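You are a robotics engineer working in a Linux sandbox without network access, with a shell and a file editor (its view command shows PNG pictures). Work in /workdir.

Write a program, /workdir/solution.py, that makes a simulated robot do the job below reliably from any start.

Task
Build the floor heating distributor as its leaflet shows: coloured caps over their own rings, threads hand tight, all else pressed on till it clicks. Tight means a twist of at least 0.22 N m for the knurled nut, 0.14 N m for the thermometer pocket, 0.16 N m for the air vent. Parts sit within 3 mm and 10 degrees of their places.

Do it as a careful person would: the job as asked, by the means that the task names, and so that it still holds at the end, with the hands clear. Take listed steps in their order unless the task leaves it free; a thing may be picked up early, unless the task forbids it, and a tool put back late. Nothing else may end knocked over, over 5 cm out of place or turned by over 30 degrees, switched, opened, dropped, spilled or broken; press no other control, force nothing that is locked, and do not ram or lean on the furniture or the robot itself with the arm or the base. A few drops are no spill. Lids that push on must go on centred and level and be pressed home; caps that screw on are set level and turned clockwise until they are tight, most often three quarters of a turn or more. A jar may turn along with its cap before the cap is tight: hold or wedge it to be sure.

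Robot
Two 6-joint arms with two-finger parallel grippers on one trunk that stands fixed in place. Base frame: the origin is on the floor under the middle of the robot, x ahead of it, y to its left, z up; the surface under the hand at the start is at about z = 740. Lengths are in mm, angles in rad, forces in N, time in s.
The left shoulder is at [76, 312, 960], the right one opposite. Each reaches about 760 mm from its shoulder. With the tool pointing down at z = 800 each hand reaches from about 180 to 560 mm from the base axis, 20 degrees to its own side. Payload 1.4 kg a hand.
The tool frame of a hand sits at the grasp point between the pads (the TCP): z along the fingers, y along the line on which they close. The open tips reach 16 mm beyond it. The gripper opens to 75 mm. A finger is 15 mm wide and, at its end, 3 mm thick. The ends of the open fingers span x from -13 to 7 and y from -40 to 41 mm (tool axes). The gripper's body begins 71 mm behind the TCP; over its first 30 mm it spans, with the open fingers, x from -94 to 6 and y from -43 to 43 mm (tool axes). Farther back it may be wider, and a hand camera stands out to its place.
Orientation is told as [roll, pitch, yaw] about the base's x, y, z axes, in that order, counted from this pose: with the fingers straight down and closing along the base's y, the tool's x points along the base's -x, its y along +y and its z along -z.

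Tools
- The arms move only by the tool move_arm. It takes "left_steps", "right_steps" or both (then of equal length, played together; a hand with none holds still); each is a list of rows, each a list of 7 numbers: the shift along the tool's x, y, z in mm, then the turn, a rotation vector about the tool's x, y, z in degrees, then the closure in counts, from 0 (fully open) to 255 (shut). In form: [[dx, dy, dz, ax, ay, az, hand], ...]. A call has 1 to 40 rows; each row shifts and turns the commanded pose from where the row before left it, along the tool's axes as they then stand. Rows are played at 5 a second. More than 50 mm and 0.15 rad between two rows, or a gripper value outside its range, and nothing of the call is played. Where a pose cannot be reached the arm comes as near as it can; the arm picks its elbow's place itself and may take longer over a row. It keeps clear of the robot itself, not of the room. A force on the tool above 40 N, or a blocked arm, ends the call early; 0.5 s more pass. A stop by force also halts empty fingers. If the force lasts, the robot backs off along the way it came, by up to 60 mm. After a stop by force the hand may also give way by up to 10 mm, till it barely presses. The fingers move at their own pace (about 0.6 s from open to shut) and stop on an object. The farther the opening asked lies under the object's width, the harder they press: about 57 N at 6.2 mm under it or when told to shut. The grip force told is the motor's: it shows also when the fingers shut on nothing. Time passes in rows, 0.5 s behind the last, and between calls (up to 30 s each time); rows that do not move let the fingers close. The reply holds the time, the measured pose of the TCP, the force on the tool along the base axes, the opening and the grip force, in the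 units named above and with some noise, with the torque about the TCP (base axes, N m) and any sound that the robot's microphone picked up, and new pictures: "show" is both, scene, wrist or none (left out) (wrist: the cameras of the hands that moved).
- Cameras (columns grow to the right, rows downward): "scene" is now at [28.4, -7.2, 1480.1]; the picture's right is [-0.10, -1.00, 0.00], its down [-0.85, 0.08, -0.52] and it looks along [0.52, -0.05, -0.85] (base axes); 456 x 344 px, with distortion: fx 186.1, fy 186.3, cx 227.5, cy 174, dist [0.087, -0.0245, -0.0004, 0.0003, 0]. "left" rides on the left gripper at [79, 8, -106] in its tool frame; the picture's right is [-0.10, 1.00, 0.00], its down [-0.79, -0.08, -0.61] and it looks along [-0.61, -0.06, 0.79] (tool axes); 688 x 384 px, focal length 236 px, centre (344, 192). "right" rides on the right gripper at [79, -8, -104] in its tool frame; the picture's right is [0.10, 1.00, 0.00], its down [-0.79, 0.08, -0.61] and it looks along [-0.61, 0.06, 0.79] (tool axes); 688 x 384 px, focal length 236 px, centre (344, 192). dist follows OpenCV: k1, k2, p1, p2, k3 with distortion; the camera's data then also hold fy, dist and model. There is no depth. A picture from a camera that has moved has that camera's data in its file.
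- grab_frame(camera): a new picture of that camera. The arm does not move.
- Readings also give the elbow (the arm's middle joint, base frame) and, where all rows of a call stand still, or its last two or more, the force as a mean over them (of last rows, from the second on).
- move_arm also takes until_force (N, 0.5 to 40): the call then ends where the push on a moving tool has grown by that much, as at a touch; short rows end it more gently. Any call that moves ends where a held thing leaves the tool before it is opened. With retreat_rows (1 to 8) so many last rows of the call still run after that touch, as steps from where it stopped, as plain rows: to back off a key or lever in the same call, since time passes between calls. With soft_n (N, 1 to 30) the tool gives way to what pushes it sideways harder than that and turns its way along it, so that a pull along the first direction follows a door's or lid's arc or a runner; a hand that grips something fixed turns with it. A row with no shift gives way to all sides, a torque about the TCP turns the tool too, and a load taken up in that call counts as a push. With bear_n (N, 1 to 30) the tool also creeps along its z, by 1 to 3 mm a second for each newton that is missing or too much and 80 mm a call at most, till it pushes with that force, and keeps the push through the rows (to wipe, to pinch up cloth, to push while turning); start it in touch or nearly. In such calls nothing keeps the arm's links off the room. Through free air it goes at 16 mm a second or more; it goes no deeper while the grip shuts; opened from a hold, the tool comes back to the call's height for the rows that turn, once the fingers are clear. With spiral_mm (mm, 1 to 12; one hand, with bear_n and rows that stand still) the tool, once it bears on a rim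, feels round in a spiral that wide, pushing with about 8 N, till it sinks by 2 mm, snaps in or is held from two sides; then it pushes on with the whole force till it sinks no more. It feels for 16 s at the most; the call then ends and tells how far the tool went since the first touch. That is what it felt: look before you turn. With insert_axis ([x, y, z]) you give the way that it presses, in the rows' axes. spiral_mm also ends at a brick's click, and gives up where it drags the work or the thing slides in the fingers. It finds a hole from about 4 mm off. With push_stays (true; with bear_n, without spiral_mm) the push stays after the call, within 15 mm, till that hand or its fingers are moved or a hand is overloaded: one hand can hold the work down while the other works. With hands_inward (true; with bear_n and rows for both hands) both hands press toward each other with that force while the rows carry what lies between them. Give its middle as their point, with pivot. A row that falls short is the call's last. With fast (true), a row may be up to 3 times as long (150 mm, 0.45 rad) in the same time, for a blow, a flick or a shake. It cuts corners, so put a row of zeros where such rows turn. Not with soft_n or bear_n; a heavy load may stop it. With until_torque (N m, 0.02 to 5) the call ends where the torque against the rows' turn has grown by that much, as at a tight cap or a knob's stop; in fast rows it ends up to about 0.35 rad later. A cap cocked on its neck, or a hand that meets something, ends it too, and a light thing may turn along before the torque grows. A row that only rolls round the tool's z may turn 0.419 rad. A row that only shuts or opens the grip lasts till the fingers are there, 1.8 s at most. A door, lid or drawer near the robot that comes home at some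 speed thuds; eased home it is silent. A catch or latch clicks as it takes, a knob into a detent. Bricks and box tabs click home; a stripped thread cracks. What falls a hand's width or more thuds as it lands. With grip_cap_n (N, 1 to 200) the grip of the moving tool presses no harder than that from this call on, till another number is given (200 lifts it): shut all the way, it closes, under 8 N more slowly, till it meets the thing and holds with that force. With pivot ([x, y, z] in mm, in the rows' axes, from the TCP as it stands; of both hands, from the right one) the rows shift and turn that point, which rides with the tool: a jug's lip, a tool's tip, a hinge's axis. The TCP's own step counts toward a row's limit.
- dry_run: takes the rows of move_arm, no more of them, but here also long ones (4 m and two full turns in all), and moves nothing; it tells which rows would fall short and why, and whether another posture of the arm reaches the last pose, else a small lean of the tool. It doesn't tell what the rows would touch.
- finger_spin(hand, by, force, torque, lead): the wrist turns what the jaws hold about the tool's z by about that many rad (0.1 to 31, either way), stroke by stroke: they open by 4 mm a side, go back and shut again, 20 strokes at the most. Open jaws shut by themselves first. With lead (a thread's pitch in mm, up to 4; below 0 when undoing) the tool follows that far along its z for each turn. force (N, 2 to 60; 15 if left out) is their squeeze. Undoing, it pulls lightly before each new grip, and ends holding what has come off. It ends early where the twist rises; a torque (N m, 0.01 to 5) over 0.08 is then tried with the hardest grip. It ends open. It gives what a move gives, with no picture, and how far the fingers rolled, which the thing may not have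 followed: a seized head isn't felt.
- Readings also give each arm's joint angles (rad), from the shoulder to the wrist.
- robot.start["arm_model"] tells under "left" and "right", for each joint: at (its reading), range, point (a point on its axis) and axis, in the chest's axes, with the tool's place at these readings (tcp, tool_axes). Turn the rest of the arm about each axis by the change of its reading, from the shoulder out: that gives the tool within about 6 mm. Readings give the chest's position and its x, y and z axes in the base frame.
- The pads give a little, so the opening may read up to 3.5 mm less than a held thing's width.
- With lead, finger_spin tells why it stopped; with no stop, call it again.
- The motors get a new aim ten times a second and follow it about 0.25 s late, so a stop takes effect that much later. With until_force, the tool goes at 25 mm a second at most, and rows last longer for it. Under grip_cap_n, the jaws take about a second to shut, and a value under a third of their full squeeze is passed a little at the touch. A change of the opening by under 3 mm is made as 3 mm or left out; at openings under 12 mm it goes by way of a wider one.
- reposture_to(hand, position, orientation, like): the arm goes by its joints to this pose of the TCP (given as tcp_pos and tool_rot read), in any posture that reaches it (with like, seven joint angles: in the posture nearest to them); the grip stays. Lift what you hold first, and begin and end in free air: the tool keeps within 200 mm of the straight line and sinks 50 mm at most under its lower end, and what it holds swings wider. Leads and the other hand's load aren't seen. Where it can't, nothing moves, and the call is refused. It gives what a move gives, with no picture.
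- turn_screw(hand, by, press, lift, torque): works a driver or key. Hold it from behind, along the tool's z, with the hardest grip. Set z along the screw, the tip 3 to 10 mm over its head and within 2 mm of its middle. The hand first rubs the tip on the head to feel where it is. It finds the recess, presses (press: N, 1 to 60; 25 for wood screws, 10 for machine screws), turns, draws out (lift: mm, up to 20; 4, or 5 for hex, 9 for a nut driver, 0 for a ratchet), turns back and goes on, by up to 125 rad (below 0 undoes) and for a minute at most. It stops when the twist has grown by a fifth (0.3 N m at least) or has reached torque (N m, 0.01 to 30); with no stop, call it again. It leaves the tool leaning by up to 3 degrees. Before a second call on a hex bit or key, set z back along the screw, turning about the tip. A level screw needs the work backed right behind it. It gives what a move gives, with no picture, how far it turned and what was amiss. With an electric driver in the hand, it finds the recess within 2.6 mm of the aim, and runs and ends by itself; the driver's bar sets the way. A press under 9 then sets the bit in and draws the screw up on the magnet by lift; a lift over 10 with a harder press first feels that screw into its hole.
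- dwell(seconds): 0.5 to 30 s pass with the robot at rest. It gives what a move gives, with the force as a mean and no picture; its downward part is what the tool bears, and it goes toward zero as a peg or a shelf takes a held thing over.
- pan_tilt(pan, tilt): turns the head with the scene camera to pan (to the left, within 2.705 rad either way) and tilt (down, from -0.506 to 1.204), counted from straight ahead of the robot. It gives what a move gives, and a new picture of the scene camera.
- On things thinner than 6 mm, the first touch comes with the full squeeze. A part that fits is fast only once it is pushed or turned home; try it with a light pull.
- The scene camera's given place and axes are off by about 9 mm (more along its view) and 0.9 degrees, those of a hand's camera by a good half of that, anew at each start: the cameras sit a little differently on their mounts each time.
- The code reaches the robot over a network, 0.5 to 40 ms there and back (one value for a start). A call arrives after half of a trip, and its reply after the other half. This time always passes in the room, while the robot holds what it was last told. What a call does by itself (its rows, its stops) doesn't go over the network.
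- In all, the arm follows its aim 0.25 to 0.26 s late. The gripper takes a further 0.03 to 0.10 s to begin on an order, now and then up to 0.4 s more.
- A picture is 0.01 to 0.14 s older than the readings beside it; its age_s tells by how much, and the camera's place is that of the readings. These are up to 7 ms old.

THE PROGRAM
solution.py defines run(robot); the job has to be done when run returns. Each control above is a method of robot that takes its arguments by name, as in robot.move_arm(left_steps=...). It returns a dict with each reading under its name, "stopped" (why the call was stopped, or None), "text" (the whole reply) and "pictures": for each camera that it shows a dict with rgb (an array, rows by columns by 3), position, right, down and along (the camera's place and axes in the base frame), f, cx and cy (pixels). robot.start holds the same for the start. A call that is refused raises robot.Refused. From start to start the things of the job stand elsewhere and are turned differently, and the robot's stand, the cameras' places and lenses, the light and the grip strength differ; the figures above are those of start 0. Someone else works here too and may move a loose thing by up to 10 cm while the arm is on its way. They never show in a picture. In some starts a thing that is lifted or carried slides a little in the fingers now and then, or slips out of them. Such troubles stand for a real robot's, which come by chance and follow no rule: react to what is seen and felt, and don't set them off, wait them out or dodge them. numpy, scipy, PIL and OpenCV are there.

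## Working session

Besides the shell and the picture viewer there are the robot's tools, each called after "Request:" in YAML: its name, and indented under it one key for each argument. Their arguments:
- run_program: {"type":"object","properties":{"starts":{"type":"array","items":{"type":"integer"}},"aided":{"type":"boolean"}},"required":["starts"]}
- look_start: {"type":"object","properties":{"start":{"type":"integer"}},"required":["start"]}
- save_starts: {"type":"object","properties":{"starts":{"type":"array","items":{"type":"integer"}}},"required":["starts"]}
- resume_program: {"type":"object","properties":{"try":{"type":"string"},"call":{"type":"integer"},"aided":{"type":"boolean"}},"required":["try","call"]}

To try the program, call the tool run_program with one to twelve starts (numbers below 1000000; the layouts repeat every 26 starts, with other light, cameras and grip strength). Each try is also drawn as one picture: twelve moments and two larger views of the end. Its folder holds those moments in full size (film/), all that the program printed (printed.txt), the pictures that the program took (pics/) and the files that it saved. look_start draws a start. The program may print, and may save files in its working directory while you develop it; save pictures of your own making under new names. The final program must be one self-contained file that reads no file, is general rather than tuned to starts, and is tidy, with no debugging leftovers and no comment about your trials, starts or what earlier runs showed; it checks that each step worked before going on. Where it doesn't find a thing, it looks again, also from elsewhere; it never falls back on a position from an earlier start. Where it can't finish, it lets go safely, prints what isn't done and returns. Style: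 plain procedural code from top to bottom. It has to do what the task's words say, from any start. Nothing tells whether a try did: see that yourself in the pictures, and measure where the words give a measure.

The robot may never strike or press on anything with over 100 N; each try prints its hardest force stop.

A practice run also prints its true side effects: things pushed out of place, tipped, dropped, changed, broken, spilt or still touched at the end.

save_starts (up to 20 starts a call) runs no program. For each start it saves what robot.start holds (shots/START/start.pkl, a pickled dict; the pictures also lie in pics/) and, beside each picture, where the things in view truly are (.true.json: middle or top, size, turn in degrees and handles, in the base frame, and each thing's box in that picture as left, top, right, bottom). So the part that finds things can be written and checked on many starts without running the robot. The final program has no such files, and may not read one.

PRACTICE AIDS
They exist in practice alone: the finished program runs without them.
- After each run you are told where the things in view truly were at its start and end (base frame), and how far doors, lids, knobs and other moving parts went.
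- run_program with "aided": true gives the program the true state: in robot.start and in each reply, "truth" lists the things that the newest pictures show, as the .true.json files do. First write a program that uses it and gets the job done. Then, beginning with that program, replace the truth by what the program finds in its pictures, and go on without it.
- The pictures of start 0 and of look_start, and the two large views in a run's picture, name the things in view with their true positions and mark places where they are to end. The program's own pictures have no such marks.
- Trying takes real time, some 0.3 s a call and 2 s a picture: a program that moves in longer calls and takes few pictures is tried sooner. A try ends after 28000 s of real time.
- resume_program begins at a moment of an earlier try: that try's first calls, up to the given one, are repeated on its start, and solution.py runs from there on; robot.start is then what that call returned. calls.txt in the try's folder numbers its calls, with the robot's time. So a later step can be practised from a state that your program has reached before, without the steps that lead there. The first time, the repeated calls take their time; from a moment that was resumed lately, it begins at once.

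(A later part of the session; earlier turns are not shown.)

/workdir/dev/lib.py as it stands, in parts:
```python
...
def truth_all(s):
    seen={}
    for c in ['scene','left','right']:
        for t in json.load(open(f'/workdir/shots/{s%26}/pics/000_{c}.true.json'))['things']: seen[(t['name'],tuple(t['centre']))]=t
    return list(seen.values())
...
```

```bash
cd /workdir; cat src/c_arm.py src/h_survey.py
```

```text
# ------------------------------------------------------------------------------------ the two arms

JOINT_LOW = np.array([-2.583, -1.536, 0.035, -1.536, 0.035, -2.059])
JOINT_HIGH = np.array([3.019, 2.059, 3.054, 1.536, 3.107, 2.059])
LINK_MASS = np.array([0, 1.47, 0.98, 0.47, 0.40, 0.9])
DOWN = np.diag([-1.0, 1, -1])
# How far an arm may differ from its drawing: joint zeros, sag under each joint's load, its foot, its camera.
ERROR_SPREAD = np.r_[[0.04] * 6, 0.001, 0.003, 0.003, 0.01, 0.02, 0.01, 15, 15, 8, [0.02] * 3, [1.2] * 3, [0.006] * 3]


def chain(side, q):
    """The tool's pose for these joint angles, with a point and the axis of each joint."""
    points = np.array([[60, 0, 960], [80, 0, 960], [80, 0, 1224], [20, 0, 1469], [20, 0, 1543], [20, 0, 1543.0]])
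    points += 300 * side * EY
    axes = np.array([-side * EZ, EY, EY, EY, -side * EX, EY])
    R, t = np.eye(3), np.zeros(3)
    for k in range(6):
        step = spin(axes[k] * q[k])
        t, points[k], axes[k] = t + R @ (points[k] - step @ points[k]), R @ points[k] + t, R @ axes[k]
        R = R @ step
    return frame(t, R) @ frame((64, 133.7 * side, 1543), side * 90 * DEG * EX), points, axes


def joints_for(side, T):
    """The elbow-up joint angles for this pose of the tool, and by how much the arm is short of straight."""
    wrist = carry(T, (-44, 0, -166.3)) - (60, 300 * side, 960)
    heading = np.arctan2(wrist[1], wrist[0])
    x, _, z = (spin(-heading * EZ) @ T[:3, :3]).T
    pitch = np.arctan2(z[0], z[2]) % (2 * np.pi)
    out, up = np.hypot(*wrist[:2]) - 20 - 74 * np.sin(pitch), wrist[2] - 74 * np.cos(pitch)
    upper, fore = 264, np.hypot(60, 245)
    cosine = (out ** 2 + up ** 2 - upper ** 2 - fore ** 2) / (2 * upper * fore)
    bend = np.arccos(np.clip(cosine, -1, 1))
    shoulder = np.arctan2(out, up) - np.arctan2(fore * np.sin(bend), upper + fore * np.cos(bend))
    elbow = bend + np.arctan2(60, 245)
    cos, sin = np.cos(pitch), np.sin(pitch)
    roll = np.arctan2(x[1] * (sin * z[0] + cos * z[2]) - z[1] * (sin * x[0] + cos * x[2]), cos * x[0] - sin * x[2])
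    q = [-side * heading, shoulder, elbow, pitch - shoulder - elbow, np.arccos(np.clip(-side * z[1], -1, 1)), -side * roll]
    return np.array(q), bend - 5 * max(cosine - 1, 0)


def joint_loads(side, q):
    """The torque of the arm's own weight about each joint, in N m."""
    T, points, axes = chain(side, q)
    centres = np.vstack([(points[:5] + points[1:]) / 2, carry(T, (-25, 0, -85))])
    lever = np.cumsum((centres * LINK_MASS[:, None])[::-1], 0)[::-1] - points * np.cumsum(LINK_MASS[::-1])[::-1, None]
    return 9.81e-3 * (lever[:, 0] * axes[:, 1] - lever[:, 1] * axes[:, 0])


def foot(arm):
    """From the robot's base frame, as this arm has it, to the distributor's frame."""
    shoulder = frame((60, 300 * arm.side, 920))
    return arm.stand @ shoulder @ nudge(arm.errors[12:18]) @ inverse(shoulder)


def true_joints(arm, q):
    return q + arm.errors[:6] + arm.errors[6:12] * joint_loads(arm.side, q)


def true_pose(arm, q):
    """Where the tool truly is when the motors read q."""
    return foot(arm) @ chain(arm.side, true_joints(arm, q))[0] @ arm.local


def motor_joints(arm, T):
    """What the motors must read for the tool to be at T, and the room left to the joints' ends."""
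    q, bend = joints_for(arm.side, inverse(foot(arm)) @ T @ inverse(arm.local))
    read = 2 * q - true_joints(arm, q)
    return read, min((np.minimum(q, read) - JOINT_LOW).min(), (JOINT_HIGH - np.maximum(q, read)).min(),
                     min(bend, bend + read[2] - q[2]) - 0.2)


def room(arm, T):
    return motor_joints(arm, T)[1]


def tool_pose(arm):
    return true_pose(arm, arm.q)


def camera_mount(arm):
    return arm.mount @ nudge(arm.errors[18:24])


def shoulder_of(arm):
    return carry(foot(arm), (60, 300 * arm.side, 960))


def heading_to(arm, place):
    away = np.asarray(place[:2]) - shoulder_of(arm)[:2]
    return np.arctan2(away[1], away[0])


def leaning(place, heading, tilt):
    """The tool's pose with level jaws and the fingers leaning from straight down toward the heading."""
    return frame(place, spin(heading * EZ) @ spin(-tilt * EY) @ DOWN)


def new_arm(name, side):
    mount = frame((79.3, 7.6 * side, -106.3), spin((90 + 5.6 * side) * DEG * EZ) @ spin(-37.7 * DEG * EX))
    return Record(name=name, side=side, mount=mount, stand=np.eye(4), errors=np.zeros(24), local=np.eye(4),
                  sightings=[], agreed=0, grip=0, part=None, hold=None)


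def take_readings(job, reply):
    job.reply = reply
    for arm in job.arms:
        roll, pitch, yaw = reply[arm.name + '_tool_rot']
        arm.read = frame(reply[arm.name + '_tcp_pos'], spin(yaw * EZ) @ spin(pitch * EY) @ spin(roll * EX) @ DOWN)
        arm.q = joints_for(arm.side, arm.read)[0]
        arm.width = reply[arm.name + '_gripper_width']
        arm.force = np.array(reply[arm.name + '_contact_force'])
        arm.torque = np.array(reply[arm.name + '_ft_torque'])


def fit_arm(arm):
    """Finds the arm's errors from all pictures in which its camera's true pose was seen."""
    arm.local = np.eye(4)
    for _ in range(3 if len(arm.sightings) < 8 else 1):
        terms = []
        for q, seen, doubt in arm.sightings:
            T, points, axes = chain(arm.side, true_joints(arm, q))
            camera = T @ camera_mount(arm)
            R, place = camera[:3, :3], camera[:3, 3]
            by_joint = np.vstack([R.T @ np.cross(axes, place - points).T, R.T @ axes.T])
            by_foot = np.block([[R.T, R.T @ np.cross(np.eye(3), place - (60, 300 * arm.side, 920)).T],
                                [np.zeros((3, 3)), R.T]])
            slope = np.hstack([by_joint, by_joint * joint_loads(arm.side, q), by_foot, np.eye(6)])
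            miss = change(foot(arm) @ camera, seen) + slope @ arm.errors
            terms.append((slope, miss, np.linalg.inv(doubt + np.diag(PLAY ** 2))))
        trust = np.ones(len(terms))
        for _ in range(6):
            normal = np.diag(ERROR_SPREAD ** -2.0) + sum(t * J.T @ W @ J for t, (J, _, W) in zip(trust, terms))
            errors = np.linalg.solve(normal, sum(t * J.T @ W @ e for t, (J, e, W) in zip(trust, terms)))
            trust = np.array([1 / (1 + (e - J @ errors) @ W @ (e - J @ errors) / 12) for J, e, W in terms])
        arm.errors = errors
    slope, miss, weight = terms[-1]
    mount = camera_mount(arm)
    arm.local = mount @ nudge(PLAY ** 2 * (weight @ (miss - slope @ errors))) @ inverse(mount)


PLAY = np.r_[[0.6] * 3, [0.002] * 3]


# -------------------------------------------------------------------------------------------- rows

def counts(width):
    return int(np.clip(round(255 * (1 - width / OPEN)), 0, 255))


def play(job, arm, aims, rest=1, **options):
    """Commands the joint angles one after another, then rests some rows; tells why it was stopped, if it was."""
    poses = [chain(arm.side, q)[0] for q in aims]
    poses += (poses[-1:] or [arm.command]) * rest
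    for first in range(0, len(poses), 40):
        batch = poses[first:first + 40]
        steps = [change(a, b) for a, b in zip([arm.command, *batch], batch)]
        rows = [[*map(float, step[:3].round(4)), *map(float, (step[3:] / DEG).round(5)), arm.grip] for step in steps]
        take_readings(job, job.robot.move_arm(**{arm.name + '_steps': rows}, **options))
        arm.command = batch[-1]
        trouble = job.reply['stopped'] or ('out of reach' in job.reply['text'] and 'out of reach')
        if trouble:
            arm.command, arm.adrift = arm.read, True
            return trouble
    return None


def aim_of(arm):
    return joints_for(arm.side, arm.command)[0]


def straight(A, B, pace):
    """Poses along the straight way from A to B, pace mm apart at the most."""
    step = change(A, B)
    n = int(max(1, np.ceil(length(step[:3]) / pace), np.ceil(length(step[3:]) / min(0.13, pace / 150))))
    return [A @ nudge(step * k / n) for k in range(1, n + 1)]


def swing(arm, q0, q1, pace):
    """Joint angles along the way from q0 to q1 by the joints."""
    ends = [chain(arm.side, q0 + (q1 - q0) * k / 8)[0] for k in range(9)]
    steps = np.array([change(a, b) for a, b in zip(ends, ends[1:])])
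    n = int(np.ceil(8 * max(length(steps[:, :3]).max() / pace, length(steps[:, 3:]).max() / 0.125, 0.1)))
    return [q0 + (q1 - q0) * k / n for k in range(1, n + 1)]


def glide(job, arm, *goals, pace=10, **options):
    """Moves the tool in straight lines through the goals."""
    poses = [T for A, B in zip([true_pose(arm, aim_of(arm)), *goals], goals) for T in straight(A, B, pace)]
    return play(job, arm, [motor_joints(arm, T)[0] for T in poses], **options)


def sweep(job, arm, q, pace=40):
    """Moves the arm by its joints."""
    arm.local = np.eye(4)
    return play(job, arm, swing(arm, aim_of(arm), q, pace))


def set_grip(job, arm, width, force=None):
    arm.grip = counts(width)
    return play(job, arm, [], rest=2, **({} if force is None else {'grip_cap_n': force}))


STIFFNESS = np.array([300, 300, 300, 10, 10, 10.0])  # N m per rad


def pushing(arm, T, point, force, torque=(0, 0, 0)):
    """The command at which the soft joints hold the tool at T while it pushes at the point with this force."""
    q = motor_joints(arm, T)[0]
    _, points, axes = chain(arm.side, true_joints(arm, q))
    points, axes = carry(foot(arm), points), axes @ foot(arm)[:3, :3].T
    return q + (np.cross(axes, point - points) @ force / 1000 + axes @ torque) / STIFFNESS


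# ------------------------------------------------------------------------------------------ survey

PARK = (250, 480, 980, 0, 0)
# Views in the robot's base frame, for the left arm: x, y, z, heading and tilt in degrees.
SURVEY = ((450, 140, 1000, -22, 25), (450, 60, 940, -35, 15), (330, 70, 980, -15, 0), (330, 260, 980, 0, 0),
          (330, 450, 980, 10, 0), (450, 450, 980, 5, 22), (480, 300, 970, -5, 22))
# Views close to the distributor, in its frame: x, y, z, heading beyond the straight one, tilt and roll.
CLOSE_VIEWS = ((-130, 150, 200, -30, 42, 0), (-90, 100, 150, 0, 52, 0), (-150, 60, 170, 32, 45, 0), (-170, 120, 190, 0, 30, 25))


def posture(arm, x, y, z, heading, tilt):
    return joints_for(arm.side, leaning((x, y * arm.side, z), heading * arm.side * DEG, tilt * DEG))[0]


def park(job, arm):
    sweep(job, arm, posture(arm, *PARK))


def survey(job, arm):
    """Looks over this arm's half of the table; the first time, this also calibrates the arm."""
    shots = []
    for place in SURVEY:
        sweep(job, arm, posture(arm, *place))
        shots.append((job.robot.grab_frame(camera=arm.name)['pictures'][arm.name], arm.q, arm.width))
    if not arm.sightings:
        fit_mount(arm, [shot[0] for shot in shots])
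    views = [hand_view(arm, *shot) for shot in shots]
    for k in (0, 1, 6, 5, 2, 3, 4):
        locate_camera(job, arm, views[k])
    return views


def calibrate(job, arm):
    """Looks at the distributor from the kind of postures in which the arm will work on it."""
    for x, y, z, heading, tilt, roll in CLOSE_VIEWS:
        place = np.array([x, y * arm.side, z], float)
        while True:
            T = leaning(place, heading_to(arm, place) + heading * arm.side * DEG, tilt * DEG) @ frame(turn=roll * DEG * EZ)
            if room(arm, T) > 0.08:
                break
            place[:2] -= 15 * unit(place[:2] - shoulder_of(arm)[:2])
        sweep(job, arm, motor_joints(arm, T)[0])
        look(job, arm)
```

```bash
cd /workdir; cat src/d_see.py; cat dev/lib.py dev/rec.py
```

```text
# ------------------------------------------------------------------- fitting solids to picture edges

def new_view(picture):
    view = Record(rgb=picture['rgb'], focal=np.array([picture['f'], picture.get('fy', picture['f'])]),
                  centre=np.array([picture['cx'], picture['cy']]) - 0.5, dist=picture.get('dist'))
    view.lab = cv2.cvtColor(view.rgb.astype(np.float32) / 255, cv2.COLOR_RGB2Lab)
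    smooth = cv2.GaussianBlur(view.lab, (0, 0), 0.7) * np.float32([1, 1.5, 1.5])
    view.slopes = [cv2.Scharr(smooth, -1, 1, 0) / 32, cv2.Scharr(smooth, -1, 0, 1) / 32]
    view.masked = np.zeros(view.rgb.shape[:2], bool)
    return view


def project(view, points):
    """Pixels of points given in the camera's axes."""
    flat = points[..., :2] / np.maximum(points[..., 2:], 1.0)
    if view.dist is not None:
        r2 = np.minimum((flat ** 2).sum(-1, keepdims=True), 4)
        flat = flat * (1 + view.dist[0] * r2 + view.dist[1] * r2 * r2)
    return flat * view.focal + view.centre


def in_sight(view, points):
    """Which points, given in the camera's axes, lie in the free part of the picture."""
    uv = project(view, points)
    ok = (points[:, 2] > 25) & (uv > 2).all(1) & (uv < np.array(view.masked.shape[::-1]) - 3).all(1)
    ok[ok] = ~view.masked[tuple(uv[ok, ::-1].round().astype(int).T)]
    return ok


def sample(image, uv):
    uv = np.atleast_3d(uv.T).T.astype(np.float32) if uv.ndim == 2 else uv.astype(np.float32)
    return cv2.remap(image, uv[..., 0], uv[..., 1], cv2.INTER_CUBIC, borderMode=cv2.BORDER_CONSTANT)


def cover(view, pieces, T, grow=0):
    """The pixels that the pieces cover; T leads from their axes to the camera's."""
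    mask = np.zeros(view.masked.shape, np.uint8)
    for _, low, high in pieces:
        corners = carry(T, np.vstack([low, high]))
        if corners[:, 2].max() > 25:
            uv = np.clip(project(view, corners), -3000, 3000)
            cv2.fillConvexPoly(mask, cv2.convexHull((uv * 8).round().astype(np.int32)), 1, shift=3)
    if grow:
        mask = cv2.dilate(mask, cv2.getStructuringElement(cv2.MORPH_ELLIPSE, (2 * grow + 1,) * 2))
    return mask > 0


def outline(view, shape, T, others=(), spacing=2.5):
    """Samples of the shape's visible edges; others are (shape, pose in the camera's axes) that may hide them."""
    eye = inverse(T)[:3, 3]
    facing = (shape.faces * (eye - shape.ends.mean(1))[:, None]).sum(2) > 0
    rim = facing[:, 0] != facing[:, 1]
    edge = np.flatnonzero((rim | (facing.all(1) & shape.sharp)) & ((shape.stuff != 'bore') | facing[:, 0]))
    ends = carry(T, shape.ends[edge])
    full = length(ends[:, 1] - ends[:, 0]) * view.focal[0] / np.maximum(ends[:, :, 2].mean(1), 60)
    seen = length(np.diff(project(view, ends), axis=1)[:, 0])
    run = np.r_[0, np.cumsum(np.where(ends[:, :, 2].min(1) > 30, np.minimum(seen, 3 * full), full))] / spacing
    at = np.arange(0.5, run[-1])
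    k = np.searchsorted(run, at) - 1
    edge = edge[k]
    along = shape.ends[edge, 1] - shape.ends[edge, 0]
    points = shape.ends[edge, 0] + along * ((at - run[k]) / (run[k + 1] - run[k]))[:, None]
    ok = in_sight(view, carry(T, points))
    ok[ok] = ~hidden(shape, points[ok], eye)
    for other, pose in others:
        back = inverse(pose)
        ok[ok] = ~hidden(other, carry(back @ T, points[ok]), back[:3, 3], -0.3)
    edge, along, points = edge[ok], along[ok], points[ok]
    uv = project(view, carry(T, points))
    normal = unit((project(view, carry(T, points + 0.2 * unit(along))) - uv)[:, ::-1] * (1, -1))
    outward = project(view, carry(T, points + 0.2 * shape.faces[edge].sum(1))) - uv
    normal *= np.where((normal * outward).sum(1) < 0, -1, 1)[:, None]
    return Record(points=points, uv=uv, normal=normal, stuff=shape.stuff[edge], rim=rim[edge])


def edge_strength(along, across):
    return np.clip(along - 1.5 * across - 0.4, 0, None) / (along + 3)


def crossings(view, uv, normal, reach):
    """The picture's edges that are met along each normal: their offsets and strengths."""
    steps = np.arange(-reach, reach + 0.1, 0.5)
    gx, gy = (sample(slope, uv[:, None] + steps[None, :, None] * normal[:, None]) for slope in view.slopes)
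    nx, ny = normal[:, 0, None, None], normal[:, 1, None, None]
    along, across = length(gx * nx + gy * ny), length(gy * nx - gx * ny)
    before, here, after = along[:, :-2], along[:, 1:-1], along[:, 2:]
    peak = (here > before) & (here >= after)
    offset = steps[1:-1] + peak * 0.25 * (before - after) / np.minimum(before - 2 * here + after, -1e-6)
    return offset, peak * edge_strength(here, across[:, 1:-1])


def settle(sights, spread, blurs):
    """Draws outlines onto the pictures' edges.

    Each sight is (view, A, B, edges): A @ nudge(x) @ B leads from the shape's axes to the camera's, and
    edges(view, T) gives its outline.  Tells x, the share of the outlines that met an edge, and x's precision."""
    x, prior = np.zeros(6), np.diag(np.asarray(spread, float) ** -2)
    for blur in blurs:
        terms = []
        for view, A, B, edges in sights:
            o = edges(view, A @ nudge(x) @ B)
            if len(o.uv) >= 6:
                slope = [((project(view, carry(A @ nudge(x + d) @ B, o.points)) - o.uv) * o.normal).sum(1) / d.sum()
                         for d in np.diag([0.1] * 3 + [0.001] * 3)]
                terms.append((np.array(slope).T, *crossings(view, o.uv, o.normal, 3 * blur + 1)))
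        if not terms:
            return x, 0.0, 0 * prior
        slope, offset, strength = (np.vstack(column) for column in zip(*terms))
        step = np.zeros(6)
        for _ in range(6):
            miss = offset - (slope @ step)[:, None]
            weight = strength * np.exp(-0.5 * (miss / blur) ** 2)
            total = weight.sum(1) + 1e-9
            trust = total / (total + 0.1) / max(blur, 1)
            precision = slope.T @ (slope * trust[:, None])
            pull = slope.T @ (trust * (weight * miss).sum(1) / total) - prior @ (x + step)
            step += np.linalg.solve(precision + prior, pull)
        x = x + step
    return x, weight.max(1).mean(), precision


def edges_of(shape, others=(), spacing=2.5):
    return lambda view, T: outline(view, shape, T, others, spacing)


# ------------------------------------------------------------------------------------- calibration

def finger_edges(view, T):
    """The outline of the open fingers: the near edge of each back and the far edge of each pad."""
    z, near, far, thick = FINGER.T
    wires = [(np.c_[near, OPEN / 2 + thick, z], 1), (np.c_[far, np.full(6, OPEN / 2), z][:5], -1)]
    points, normal = [], []
    for wire, outward in wires:
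        for side in (1, -1):
            for a, b in zip(wire * (1, side, 1), wire[1:] * (1, side, 1)):
                (ua, va), (ub, vb) = project(view, carry(T, [a, b]))
                points += list(np.linspace(a, b, 9)[:-1] + (b - a) / 16)
                normal += [unit([vb - va, ua - ub]) * outward * side] * 8
    return Record(points=np.array(points), uv=project(view, carry(T, points)), normal=np.array(normal))


def fit_mount(arm, pictures):
    """Finds where the camera sits from how it sees the open fingers, the one dark thing in all pictures."""
    light = np.percentile([p['rgb'].max(2) for p in pictures], 80, axis=0).astype(np.uint8)
    view = new_view(dict(pictures[0], rgb=np.dstack([light] * 3)))
    light = cv2.GaussianBlur(np.log(light + np.float32(20)), (0, 0), 1.5)
    to_camera = inverse(arm.mount)
    o = finger_edges(view, to_camera)
    shifts = np.stack(np.meshgrid(*[np.arange(-22, 23, 2.0)] * 3), -1).reshape(-1, 3)
    uv = project(view, carry(to_camera, o.points) + shifts[:, None])
    contrast = sample(light, uv + 3 * o.normal) - sample(light, uv - 3 * o.normal)
    to_camera = shifted(to_camera, shifts[contrast.mean(1).argmax()])
    x, fit, _ = settle([(view, np.eye(4), to_camera, finger_edges)], [5] * 3 + [0.003] * 3, (3, 2, 1.2, 0.8, 0.8))
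    if fit > 0.4:
        arm.mount = inverse(nudge(x) @ to_camera)
    return fit > 0.4


def find_stand(picture):
    """The robot's base frame in the distributor's frame, from the green board in the scene picture."""
    view = new_view(picture)
    axes = np.array([picture['right'], picture['down'], picture['along']]).T
    cell, x0, y0 = 5.0, 200.0, -900.0
    x, y = np.meshgrid(np.arange(x0, 1150, cell), np.arange(y0, 900, cell), indexing='ij')
    ground = np.stack([x, y, np.full(x.shape, 749.0)], -1)
    lab = sample(view.lab, project(view, (ground - picture['position']) @ axes))
    green = cv2.GaussianBlur(np.clip(-lab[..., 1] - 0.15 * lab[..., 2], -6, 6), (0, 0), 1)
    best = (-np.inf,)
    for yaw in np.arange(-15, 16) * DEG:
        i, j = np.meshgrid(np.arange(-70, 71), np.arange(-120, 121), indexing='ij')
        u, v = cell * (i * np.cos(yaw) + j * np.sin(yaw)), cell * (j * np.cos(yaw) - i * np.sin(yaw))
        outside = np.maximum.reduce([BOARD[0] - u, u - BOARD[1], BOARD[2] - v, v - BOARD[3]])
        pattern = -np.tanh(outside / 8) * np.exp(-(outside / 40) ** 2) * np.clip((120 - u) / 40, 0, 1)
        score = cv2.filter2D(green, -1, pattern.astype(np.float32), borderType=cv2.BORDER_CONSTANT)
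        i, j = np.unravel_index(score.argmax(), score.shape)
        best = max(best, (score[i, j], x0 + cell * i, y0 + cell * j, yaw))
    return inverse(frame((best[1], best[2], 749), best[3] * EZ))


def search_fixture(view, camera, reach=36):
    """The likeliest poses of the camera near a rough one, by sliding the fixture's outline over the picture."""
    gx, gy = view.slopes
    maps = []
    for a in np.arange(8) * np.pi / 8:
        along = length(gx * np.cos(a) + gy * np.sin(a))
        strength = cv2.GaussianBlur(edge_strength(along, length(gy * np.cos(a) - gx * np.sin(a))), (0, 0), 1.2)
        maps.append(np.pad((strength - cv2.blur(strength, (15, 15))) * ~view.masked, reach + 50))
    o = outline(view, FIXTURE, inverse(camera), spacing=6)
    bins = (np.arctan2(o.normal[:, 1], o.normal[:, 0]) / (np.pi / 8)).round().astype(int) % 8
    size, found = 2 * reach + 1, []
    for roll in np.arange(-6, 6.1, 1.5) * DEG:
        for ahead in (-24, -12, 0, 12, 24):
            tried = camera @ nudge([0, 0, ahead, 0, 0, roll])
            uv = np.clip(project(view, carry(inverse(tried), o.points)).round().astype(int) + 50,
                         0, np.array(view.masked.shape[::-1]) + 99)
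            score = sum((maps[k][v:v + size, u:u + size] for k, (u, v) in zip(bins, uv)), np.zeros((size, size), np.float32))
            v, u = np.unravel_index(score.argmax(), score.shape)
            found.append((score.max(), tried @ nudge([0, 0, 0, (v - reach) / 290, (reach - u) / 290, 0])))
    return [pose for _, pose in sorted(found, key=lambda item: -item[0])[:4]]


def locate_camera(job, arm, view):
    """Corrects the arm's errors by the fixture's edges in this view; tells whether they were seen."""
    camera = true_pose(arm, view.q) @ camera_mount(arm)
    others = [(part.kind.shape, inverse(camera) @ pose_of(part)) for part in job.parts if part.pose is not None]
    edges = edges_of(FIXTURE, others, 3)
    if len(edges(view, inverse(camera)).uv) < 60:
        return False
    start, fit = camera, 0
    if arm.agreed >= 3:
        x, fit, precision = settle([(view, np.eye(4), inverse(camera), edges)], [2] * 3 + [0.007] * 3, (2.5, 1.5, 1, 0.8))
    if fit < 0.28 and arm.part is None:
        fits = [(*settle([(view, np.eye(4), inverse(start), edges)], [15] * 3 + [0.05] * 3, (5, 3, 2, 1.2, 0.8, 0.8)), start)
                for start in search_fixture(view, camera)]
        x, fit, precision, start = max(fits, key=lambda item: item[1])
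    view.fit = fit
    seen = start @ inverse(nudge(x)) if fit else camera
    near = length(change(camera, seen)[:3]) < 7
    if fit < (0.22 if near and arm.agreed >= 3 else 0.3):
        return False
    arm.agreed += near
    doubt = np.linalg.inv(precision / 4 + np.diag([30.0 ** -2] * 3 + [0.1 ** -2] * 3))
    arm.sightings.append((view.q, seen, doubt))
    fit_arm(arm)
    return True


def hand_view(arm, picture, q, width):
    view = new_view(picture)
    view.q, view.arm = q, arm
    view.masked = cover(view, gripper(width), inverse(arm.mount), 3)
    return view


def look(job, arm):
    """A new view of the hand's camera, with that camera's true pose."""
    view = hand_view(arm, job.robot.grab_frame(camera=arm.name)['pictures'][arm.name], arm.q, arm.width)
    view.located = locate_camera(job, arm, view)
    view.camera = tool_pose(arm) @ camera_mount(arm)
    return view
import glob,pickle,sys,os,time,json
for _f in sorted(glob.glob('/workdir/src/[a-y]_*.py')): exec(compile(open(_f).read(),_f,'exec'))
np.set_printoptions(precision=2,suppress=True,linewidth=200)
def sheet(ims,cols,out='/workdir/v/a.png'):
    w=max(i.shape[1] for i in ims);h=max(i.shape[0] for i in ims)
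    W=np.zeros((h*((len(ims)+cols-1)//cols),w*cols,3),np.uint8)
    for k,im in enumerate(ims): W[(k//cols)*h:(k//cols)*h+im.shape[0],(k%cols)*w:(k%cols)*w+im.shape[1]]=im
    cv2.imwrite(out,W[:,:,::-1])
def draw(view,items=(),sc=1,txt='',at=None,half=None,rot=True):
    rgb=view if isinstance(view,np.ndarray) else view.rgb;o=np.zeros(2)
    if at is not None:
        half=np.broadcast_to(half,2);o=np.round(at)-half;rgb=cv2.getRectSubPix(rgb,tuple(int(x) for x in 2*half+1),tuple(map(float,np.round(at))))
    im=cv2.resize(rgb,None,fx=sc,fy=sc,interpolation=cv2.INTER_CUBIC)
    for uv,col in items:
        for u in uv: cv2.circle(im,tuple(((u-o+.5)*sc-.5).round().astype(int)),0 if sc<5 else 1,col,-1)
    if rot: im=im[::-1,::-1].copy()
    if txt: cv2.putText(im,txt,(3,13),0,.45,(0,0,0),3);cv2.putText(im,txt,(3,13),0,.45,(255,255,0),1)
    return im
def load(run): return pickle.load(open(f'/workdir/runs/{run}/log.pkl','rb'))
def new_job(robot,reply):
    job=Record(robot=robot,arms=[new_arm('left',1),new_arm('right',-1)],parts=[]);take_readings(job,reply)
    for a in job.arms: a.command=a.read;a.adrift=False
    return job
def truth_all(s):
    seen={}
    for c in ['scene','left','right']:
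        for t in json.load(open(f'/workdir/shots/{s%26}/pics/000_{c}.true.json'))['things']: seen[(t['name'],tuple(t['centre']))]=t
    return list(seen.values())
def short(n):
    for k,v in (('insert','insert'),('nut','nut'),('pocket','pocket'),('dial','dial'),('air vent','vent'),('vent cap','tip'),('red','red'),('green','green'),('blue','blue'),('yellow','yellow'),('handle','handle')):
        if k in n: return v
    return n
def replay(run):
    """calibrated job and the views of a logged run"""
    start,log,arms=load(run);job=new_job(None,start);job.arms=[Record(**a) for a in arms];views=[];truth={}
    for n,kw,r in log:
        if n=='grab_frame' and kw['camera']!='scene':
            arm=job.arms[kw['camera']=='right'];arm.local=np.eye(4);v=hand_view(arm,r['pictures'][arm.name],arm.q,arm.width);v.camera=tool_pose(arm)@camera_mount(arm);views.append(v)
        elif n!='grab_frame': take_readings(job,r)
        for t in r.get('truth',[]): truth[t['name'],tuple(t['centre'])]=t
    return job,views,list(truth.values())
STAND={0:(690,-65),1:(640,-15),2:(590,35),3:(690,-127),4:(640,97),5:(690,-25),6:(640,35),7:(640,-65),8:(690,-65),9:(640,-65),10:(690,-106),11:(590,35)}
def cached(robot):
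    """job with the calibration of an earlier run of this start"""
    s=int(os.getcwd().split('start')[-1]);job=new_job(robot,robot.start)
    if not os.path.exists(f'/workdir/dev/cal{s}.pkl'): pickle.dump(load(f'009_start{s}')[2],open(f'/workdir/dev/cal{s}.pkl','wb'))
    job.arms=[Record(**a) for a in pickle.load(open(f'/workdir/dev/cal{s}.pkl','rb'))];take_readings(job,robot.start);job.s=s
    for a in job.arms: a.command=a.read;a.adrift=False
    return job
def W(s,p): return np.array(p,float)-(*STAND[s],749)
def track(run):
    """commanded and measured joints after each plain move"""
    start,log,arms=load(run);job=new_job(None,start);cmd={a.name:a.read for a in job.arms};out=[]
    for k,(n,kw,r) in enumerate(log):
        if n=='grab_frame': continue
        take_readings(job,r)
        for a in job.arms:
            if a.name+'_steps' in kw:
                for row in kw[a.name+'_steps']:
                    if cmd[a.name] is not None: cmd[a.name]=cmd[a.name]@nudge(np.r_[row[:3],np.array(row[3:6])*DEG])
                if 'bear_n' in kw or r['stopped'] or 'out of reach' in r['text']: cmd[a.name]=None
                if cmd[a.name] is None: continue
                T,P,A=chain(a.side,a.q);tau=(np.cross(A,T[:3,3]-P)@a.force)/1000+A@a.torque
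                out.append((k+1,a.name,joints_for(a.side,cmd[a.name])[0],a.q,tau,r['time_s']))
    return out
import pickle,sys,time,numpy as np
class Rec:
    """logs every call"""
    def __init__(s,robot,verbose=False):
        s.r=robot;s.start=robot.start;s.Refused=robot.Refused;s.log=[];s.verbose=verbose;s.last=robot.start
    def __getattr__(s,n):
        def f(**kw):
            r=getattr(s.r,n)(**kw);s.log.append((n,kw,r))
            if s.verbose and n!='grab_frame':
                h='right' if 'right_steps' in kw or kw.get('hand')=='right' else 'left'
                extra=[l for l in r['text'].split('\n') if not l.startswith(('left_','right_','chest','head','time_s')) and 'allow a turn' not in l]
                print(f"  [{len(s.log)}] t={r['time_s']} {h[0]} n={len(kw.get(h+'_steps',[]))} { {k:v for k,v in kw.items() if 'steps' not in k} } F={r[h+'_contact_force']} T={r[h+'_ft_torque']} w={r[h+'_gripper_width']} gf={r[h+'_gripper_force']} {r['stopped'] or ''} {extra or ''}",flush=True)
            return r
        return f
    def save(s,extra=None): pickle.dump((s.start,s.log,extra),open('log.pkl','wb'))
```

```bash
cd /workdir; cat dev/ex.py; cat solution.py; ls runs
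```

```text
from lib import *
from rec import Rec
def pinch(point,heading,tilt,pad=(-1,0,5)): return leaning(point,heading,tilt*DEG)@frame(-np.array(pad,float))
def goto(job,arm,T,z=140):
    A=tool_pose(arm)
    if A[2,3]<z-20: glide(job,arm,raised(A,z-A[2,3]),pace=25,rest=0)
    U=raised(T,max(0,z-T[2,3]));assert room(arm,U)>0,room(arm,U);sweep(job,arm,motor_joints(arm,U)[0],30);glide(job,arm,T,pace=20)
def peek(job,arm,tag,names=()):
    v=look(job,arm);T=job.robot.log[-1][2].get('truth',[])
    print('LOOK',len(job.robot.log),tag,v.located,round(getattr(v,'fit',0),2),'tool',tool_pose(arm)[:3,3],[(short(t['name']),W(job.s,t['centre']).tolist(),t['tilt'],t['yaw']) for t in T if short(t['name']) in names and (abs(W(job.s,t['centre'])[0])<40 or length(W(job.s,t['centre'])-tool_pose(arm)[:3,3])<50)],flush=True)
    return v
def pos(arm): return tool_pose(arm)[:3,3]
def pick(job,arm,P,tilt,width,heading=None,pad=(-1,0,5),force=200):
    G=pinch(P,heading_to(arm,P) if heading is None else heading,tilt,pad);arm.grip=counts(width)
    goto(job,arm,raised(G,45));look(job,arm);glide(job,arm,G);print('at',pos(arm)-G[:3,3]);set_grip(job,arm,0,force);print('gripped',pos(arm)-G[:3,3]);arm.part=1
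    glide(job,arm,raised(G,40))
VERB=[True]
def wrap(f):
    def run(robot):
        sys.stdout=open('out.txt','w');robot=Rec(robot,VERB[0]);job=cached(robot)
        try: f(job,robot,*job.arms)
        finally: robot.save([vars(a) for a in job.arms])
    return run

def tau_of(a):
    T,P,A=chain(a.side,a.q);return (np.cross(A,T[:3,3]-P)@a.force)/1000+A@a.torque
def rep(job,a,tag): print(f"{tag:12s} t={job.reply['time_s']} lag",(aim_of(a)-a.q)/DEG,'d',a.read[:3,3]-a.command[:3,3],'tau',tau_of(a),'F',a.force,job.reply['stopped'] or '',flush=True)
def wait(job,t): take_readings(job,job.robot.dwell(seconds=t))
def pose_of(part): return part.pose
def in_hand(job,arm,v,spread=(.7,.5,.7,.01,.002,.01)):
    """refines arm.hold (part in tool frame)"""
    x,fit,pr=settle([(v,inverse(camera_mount(arm)),arm.hold,edges_of(arm.part.shape,spacing=1.5))],spread,(3,2,1.2,.8,.8));arm.hold=nudge(x)@arm.hold
    print('  inhand %.2f'%fit,x[:3],x[3:]/DEG);v.hold=arm.hold
def take(job,arm,kind,base,h,tilt,width,heading=None,pad=(-1,0,5),force=200):
    pick(job,arm,base+h*EZ,tilt,width,heading,pad,force);arm.part=KINDS[kind];G=pinch(base+h*EZ,heading_to(arm,base) if heading is None else heading,tilt,pad);arm.hold=inverse(G)@frame(base)
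def held(arm): return tool_pose(arm)@arm.hold
def tool_for(arm,foot_at,heading):
    """tool pose with the held part upright at foot_at"""
    R=arm.hold[:3,:3].T;z=R@EZ;turn=heading-np.arctan2(z[1],z[0]);return frame(foot_at,turn*EZ)@inverse(arm.hold)
def servo(job,arm,target,heading,n=4,names=()):
    off=np.zeros(3)
    for k in range(n):
        glide(job,arm,shifted(tool_for(arm,target,heading),off));v=peek(job,arm,'servo',names);in_hand(job,arm,v);e=target-held(arm)[:3,3];print('  err',e)
        if length(e[:2])<.6 and abs(e[2])<1.5: break
        off=off+true_pose(arm,aim_of(arm))[:3,3]-shifted(tool_for(arm,target,heading),off)[:3,3]+e
    return off
def sound(job): return [l for l in job.reply['text'].split('\n') if l.startswith('heard')] or ''
def press(job,arm,F,T=None,n=4,rest=2):
    T=tool_pose(arm) if T is None else T;P=carry(T,arm.hold[:3,3]);q=pushing(arm,T,P,-F*EZ);q0=aim_of(arm)
    play(job,arm,[q0+(q-q0)*k/n for k in range(1,n+1)] if length(q-q0)<.1*n else swing(arm,q0,q,12),rest=rest);H=held(arm)
    print(f'press {F} t={job.reply["time_s"]} foot',H[:3,3],'axis',H[:2,2]/DEG,'F',arm.force,'lag',(aim_of(arm)-arm.q)/DEG,job.reply['stopped'] or '',sound(job),flush=True)

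def upright_at(arm,foot_at):
    T=tool_pose(arm);return tool_for(arm,foot_at,np.arctan2(T[1,2],T[0,2]))
def ramp(job,arm,forces):
    for F in forces:
        press(job,arm,F,upright_at(arm,held(arm)[:3,3]))
        if sound(job): return True
def lower(job,arm,S,h,off,zs):
    for z in zs:
        glide(job,arm,shifted(tool_for(arm,S+z*EZ,h),off),pace=2);print('lower',z,held(arm)[:3,3],arm.force,sound(job))
        if held(arm)[2,3]>S[2]+z+5: break
def strokes(job,arm,P,tilt,n,half,width,F=2,force=200,pad=(1,0,8),names=()):
    h0=heading_to(arm,P);z=P[2]
    for k in range(n):
        G=lambda a: pinch(P,h0+a*DEG,tilt,pad)
        arm.grip=counts(width);play(job,arm,[],rest=1);h=tool_pose(arm);a0=(np.arctan2(h[1,2],h[0,2])-h0)/DEG
        play(job,arm,[motor_joints(arm,G(a))[0] for a in np.linspace(a0,half,int(abs(half-a0)/7)+2)[1:]]);peek(job,arm,'open',names)
        set_grip(job,arm,0,force)
        for a0,a1 in ((half,0),(0,-half)):
            play(job,arm,[pushing(arm,G(a),P,-F*EZ) for a in np.linspace(a0,a1,6)[1:]],rest=2);T=tool_pose(arm);c=carry(T,pad)
            print(f' stroke {k} to {a1}: at {(np.arctan2(T[1,2],T[0,2])-h0)/DEG:.1f}',c,'F',arm.force,'Tz %.2f'%(arm.torque[2]),'lag',(aim_of(arm)-arm.q)/DEG,'w',arm.width,job.reply['stopped'] or '',sound(job),flush=True)
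        play(job,arm,[motor_joints(arm,pinch(P,np.arctan2(T[1,2],T[0,2]),tilt,pad))[0]],rest=0)
import sys; sys.path.insert(0,'/workdir/dev')
from ex import *
VERB[0]=False
@wrap
def run(job,robot,L,R):
    park(job,R);park(job,L);s=11
    take(job,L,'insert',W(s,(491,368,749)),39,50,45);in_hand(job,L,peek(job,L,'held',['insert']))
    S=np.array([0,-31,SEAT_TOP]);h=heading_to(L,S)
    goto(job,L,tool_for(L,S+15*EZ,h));off=servo(job,L,S+4*EZ,h,4,['insert'])
    lower(job,L,S,h,off,(-4,-14,-22,-26));peek(job,L,'in',['insert'])
    ramp(job,L,(5,10,15,20,25,28,31,34));peek(job,L,'pressed',['insert']);ramp(job,L,(20,10,0));ramp(job,L,(-2,-4));peek(job,L,'pulled',['insert'])
    lower(job,L,S,h,off,(-25,))
    set_grip(job,L,40);L.part=None;glide(job,L,raised(tool_pose(L),40));peek(job,L,'rel',['insert'])
    goto(job,L,pinch((-100,100,170),0,40));park(job,L)
    take(job,R,'nut',W(s,(508,-272,749)),11,46,60,pad=(1,0,8));in_hand(job,R,peek(job,R,'held',['nut']))
    h=heading_to(R,S);top=S+36*EZ
    goto(job,R,tool_for(R,top+15*EZ,h));off=servo(job,R,top-6*EZ,h,4,['nut'])
    lower(job,R,S,h,off,(20,12,6,2,-2,-6,-10,-14));peek(job,R,'on',['nut','insert']);print('CALL',len(robot.log))
    ramp(job,R,(3,5,0));z=held(R)[2,3]
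    strokes(job,R,np.r_[S[:2],z+11],46,8,25,50,names=['nut'])
007_start0
007_start21
007_start3
007_start8
008_start8
009_start0
009_start1
009_start10
009_start11
009_start2
009_start3
009_start4
009_start5
009_start6
009_start7
009_start8
009_start9
010_start1
011_start1
012_start1
013_start1
014_start11
```

View /workdir/start0/pics/000_scene.png

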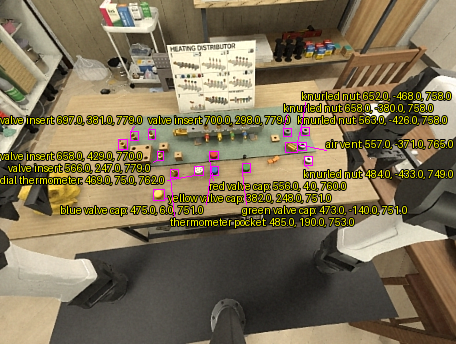

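```bash
cd /workdir; ls pics start0/pics runs/014_start11 runs/014_start11/film; cut -c1-200 runs/014_start11/out.txt | sed 's/  */ /g' | tail -45; python3 - <<'E'
import sys; sys.path.insert(0,'dev')
from lib import *
for t in truth_all(11): print({k:v for k,v in t.items() if k not in('box',)})
E
```

```text
pics:

runs/014_start11:
calls.txt
film
film.png
log.pkl
out.txt
pics
printed.txt
solution.py

runs/014_start11/film:
00_0s.png
01_12s.png
02_30s.png
03_40s.png
04_58s.png
05_71s.png
06_89s.png
07_99s.png
08_119s.png
09_135s.png
10_163s.png
11_178s.png

start0/pics:
000_left.json
000_left.png
000_right.json
000_right.png
000_scene.json
000_scene.png
 inhand 0.43 [-0.5 0. 0.62] [-0.06 0.05 0.07]
 err [-1.7 -0.98 -0.15]
LOOK 64 servo True 0.41 tool [ -6.65 -35.2 113.81] [('nut', [-1.0, -32.0, 105.0], 1, 132.0), ('nut', [-36.0, -417.0, 9.0], 0, -56.0)]
 inhand 0.45 [0.04 0.07 0.07] [-0.02 0.02 0.01]
 err [0.99 0.48 3.73]
LOOK 66 servo True 0.42 tool [ -5.47 -34.42 118.38] [('nut', [0.0, -31.0, 110.0], 0, 132.0), ('nut', [-36.0, -417.0, 9.0], 0, -56.0)]
 inhand 0.45 [-0.35 -0.1 0.44] [0. 0.04 0.01]
 err [-0.81 -0.53 -0.82]
lower 20 [ -0.83 -30.17 90. ] [ 1.5 0.7 -0.2] 
lower 12 [ 0.82 -30.68 84.4 ] [-0.8 0.6 0.8] 
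lower 6 [ 0.67 -31.21 77.72] [-0.4 -0.4 0.7] 
lower 2 [ 0.95 -30.86 73.9 ] [-1.7 0. -0.5] 
lower -2 [ 1.36 -30.49 69.99] [-0.2 0.4 -0.3] 
lower -6 [ 1.07 -29.51 65.87] [ 0.8 -0.4 0.8] 
lower -10 [ 0.98 -30.4 63.22] [3. 2.3 3. ] 
lower -14 [ 1.02 -29.94 61.74] [-5.9 -4.3 8.6] 
LOOK 75 on True 0.38 tool [ -5. -34.31 81.87] [('insert', [1.0, -31.0, 76.0], 0, -8.0), ('nut', [0.0, -31.0, 73.0], 0, 136.0), ('nut', [-36.0, -417.0, 9.0], 0, -56.0)]
CALL 75
press 3 t=99.5 foot [ 0.68 -30.72 63.99] axis [ 0.4 -0.18] F [-0.8 -0.3 5.5] lag [ 0.11 0.37 0.31 2.22 0.26 -0.23] 
press 5 t=101.2 foot [ -0.2 -30.11 63. ] axis [ 0.35 -0.21] F [0.4 0.9 9.2] lag [-0.04 0.46 0.46 4.14 -0. -0.49] 
press 0 t=102.9 foot [ 0.94 -30.16 64.71] axis [ 0.18 -0.36] F [-6.2 -1.8 3.4] lag [ 0.13 -0.05 0.49 -0.4 0.11 -0.45] 
LOOK 81 open True 0.32 tool [ -2.35 -34.68 80.33] [('nut', [0.0, -31.0, 73.0], 0, 134.0), ('nut', [-36.0, -417.0, 9.0], 0, -56.0)]
 stroke 0 to 0: at 0.3 [ 0.28 -30.21 73.57] F [2.9 2.5 0.9] Tz 0.06 lag [-0.01 -0.29 0.78 1.31 0.21 0.2 ] w 32.6 
 stroke 0 to -25: at -24.1 [ 0.36 -30.12 73.25] F [-0.9 -2.4 0.5] Tz 0.07 lag [ 0.14 -0.09 0.26 1.77 0.42 0.54] w 32.4 
LOOK 88 open True 0.3 tool [ -1.71 -36.65 81.48] [('nut', [0.0, -31.0, 73.0], 0, 83.0), ('nut', [-36.0, -417.0, 9.0], 0, -56.0)]
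 stroke 1 to 0: at 0.6 [ -0.72 -30.72 73.99] F [-2.8 -1.4 2.3] Tz 0.04 lag [ 0.08 -0.16 0.8 0.87 0.48 0.04] w 32.4 
 stroke 1 to -25: at -24.2 [ -1.18 -30.43 74. ] F [-2.2 -1.6 1.1] Tz 0.03 lag [ 0.07 0.3 -0.27 1.8 0.27 0.2 ] w 32.4 
LOOK 95 open True 0.31 tool [ -1.72 -35.7 81.23] [('nut', [0.0, -31.0, 73.0], 0, 33.0), ('nut', [-36.0, -417.0, 9.0], 0, -56.0)]
 stroke 2 to 0: at 0.5 [ -0.28 -30.3 74.15] F [0.8 1. 3.5] Tz 0.04 lag [ 0.05 -0.21 0.87 0.97 0.39 -0.04] w 32.9 
 stroke 2 to -25: at -24.7 [ -0.37 -30.49 73.53] F [-6.2 -3.9 3.3] Tz 0.07 lag [ 0.1 -0.29 0.99 0.61 0.13 -0.22] w 32.9 
LOOK 102 open True 0.31 tool [ -2.46 -35.27 81.28] [('nut', [0.0, -31.0, 73.0], 0, -17.0), ('nut', [-36.0, -417.0, 9.0], 0, -56.0)]
 stroke 3 to 0: at 0.4 [ -0.26 -31.03 73.51] F [0.7 1.2 5.2] Tz 0.02 lag [ 0.06 -0.25 0.85 0.92 0.3 0.28] w 31.9 
 stroke 3 to -25: at -24.6 [ -0.95 -30.93 73.51] F [-0.5 -0.6 2. ] Tz 0.05 lag [0.04 0.06 0.16 1.38 0.01 0.28] w 31.9 
LOOK 109 open True 0.31 tool [ -2.42 -34.51 81.56] [('nut', [0.0, -31.0, 73.0], 0, -66.0), ('nut', [-36.0, -417.0, 9.0], 0, -56.0)]
 stroke 4 to 0: at 0.2 [ 0.7 -31.21 73. ] F [1.3 1.7 1.3] Tz 0.03 lag [ 0.09 -0.34 0.76 1.33 0.23 0.39] w 32.9 
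 stroke 4 to -25: at -24.7 [ 0.01 -30.41 72.99] F [-1.1 -0.5 1.1] Tz 0.04 lag [ 0.01 -0.15 0.3 1.64 -0.1 0.49] w 32.9 
LOOK 116 open True 0.32 tool [ -1.75 -35.15 80.94] [('nut', [0.0, -31.0, 72.0], 0, -115.0), ('nut', [-36.0, -417.0, 9.0], 0, -56.0)]
 stroke 5 to 0: at 0.6 [ -0.1 -29.93 73.47] F [1.5 0.6 4.8] Tz 0.07 lag [ 0.01 -0.29 0.79 1.23 0.41 0.18] w 32.6 
 stroke 5 to -25: at -24.8 [ -0.48 -30.13 73.37] F [-2.4 -3.6 2.4] Tz 0.05 lag [-0.01 -0.21 0.65 1.08 -0.11 -0.09] w 32.6 
LOOK 123 open True 0.3 tool [ -1.84 -35.19 80.53] [('nut', [0.0, -31.0, 72.0], 0, -166.0), ('nut', [-36.0, -417.0, 9.0], 0, -56.0)]
 stroke 6 to 0: at 0.6 [ 1. -30.99 73.36] F [1.6 1.3 3.2] Tz 0.04 lag [ 0.17 -0.39 0.94 1.2 0.54 0.42] w 32.0 
 stroke 6 to -25: at -25.0 [ 0.13 -30.1 73.16] F [-3.7 -3.2 3.4] Tz 0.03 lag [-0.06 -0.27 0.59 1.38 -0.37 0.03] w 32.0 
LOOK 130 open True 0.31 tool [ -2.61 -33.89 80.62] [('nut', [0.0, -31.0, 72.0], 0, 146.0), ('nut', [-36.0, -417.0, 9.0], 0, -56.0)]
 stroke 7 to 0: at 0.4 [ 0.12 -30.03 72.87] F [3. 2.5 2.9] Tz 0.04 lag [-0.03 -0.21 0.31 1.92 0.23 0.32] w 32.9 
 stroke 7 to -25: at -25.0 [ 0. -30.38 72.36] F [-2.9 -1.9 1.7] Tz 0.03 lag [-0.05 -0.3 0.47 1.51 -0.35 0.22] w 32.9 
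{'name': 'valve insert', 'centre': [487.0, 532.0, 770.0], 'size': [23.0, 23.0, 60.0], 'yaw': 169.0, 'tilt': 0, 'foot_top_z': [740.0, 800.0]}
{'name': 'valve insert', 'centre': [491.0, 368.0, 779.0], 'size': [23.0, 23.0, 60.0], 'yaw': 20.0, 'tilt': 0, 'foot_top_z': [749.0, 809.0]}
{'name': 'valve insert', 'centre': [365.0, 239.0, 770.0], 'size': [23.0, 23.0, 60.0], 'yaw': 111.0, 'tilt': 0, 'foot_top_z': [740.0, 800.0]}
{'name': 'valve insert', 'centre': [371.0, 351.0, 770.0], 'size': [23.0, 23.0, 60.0], 'yaw': -178.0, 'tilt': 0, 'foot_top_z': [740.0, 800.0]}
{'name': 'knurled nut', 'centre': [483.0, -366.0, 758.0], 'size': [34.0, 32.0, 18.0], 'yaw': 91.0, 'tilt': 0, 'foot_top_z': [749.0, 767.0]}
{'name': 'knurled nut', 'centre': [371.0, -398.0, 749.0], 'size': [34.0, 32.0, 18.0], 'yaw': -86.0, 'tilt': 0, 'foot_top_z': [740.0, 758.0]}
{'name': 'knurled nut', 'centre': [508.0, -272.0, 758.0], 'size': [34.0, 32.0, 18.0], 'yaw': 106.0, 'tilt': 0, 'foot_top_z': [749.0, 767.0]}
{'name': 'knurled nut', 'centre': [554.0, -382.0, 758.0], 'size': [34.0, 32.0, 18.0], 'yaw': -56.0, 'tilt': 0, 'foot_top_z': [749.0, 767.0]}
{'name': 'red valve cap', 'centre': [385.0, 129.0, 751.0], 'size': [36.0, 36.0, 23.0], 'yaw': 135.0, 'tilt': 0, 'foot_top_z': [740.0, 763.0]}
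{'name': 'yellow valve cap', 'centre': [564.0, 379.0, 760.0], 'size': [36.0, 36.0, 23.0], 'yaw': 55.0, 'tilt': 0, 'foot_top_z': [749.0, 772.0]}
{'name': 'green valve cap', 'centre': [374.0, -83.0, 751.0], 'size': [36.0, 36.0, 23.0], 'yaw': 152.0, 'tilt': 0, 'foot_top_z': [740.0, 763.0]}
{'name': 'blue valve cap', 'centre': [347.0, 49.0, 751.0], 'size': [36.0, 36.0, 23.0], 'yaw': -104.0, 'tilt': 0, 'foot_top_z': [740.0, 763.0]}
{'name': 'thermometer pocket', 'centre': [401.0, 330.0, 751.0], 'size': [27.0, 26.0, 42.0], 'yaw': 40.0, 'tilt': 75, 'foot_top_z': [729.0, 772.0]}
{'name': 'dial thermometer', 'centre': [441.0, 165.0, 771.0], 'size': [42.0, 42.0, 44.0], 'yaw': -172.0, 'tilt': 180, 'foot_top_z': [749.0, 793.0]}
{'name': 'air vent', 'centre': [392.0, -349.0, 756.0], 'size': [32.0, 32.0, 66.0], 'yaw': 70.0, 'tilt': 90, 'foot_top_z': [740.0, 772.0]}
{'name': 'vent cap', 'centre': [442.0, -147.0, 757.0], 'size': [17.0, 17.0, 16.0], 'yaw': -171.0, 'tilt': 0, 'foot_top_z': [749.0, 765.0]}
```

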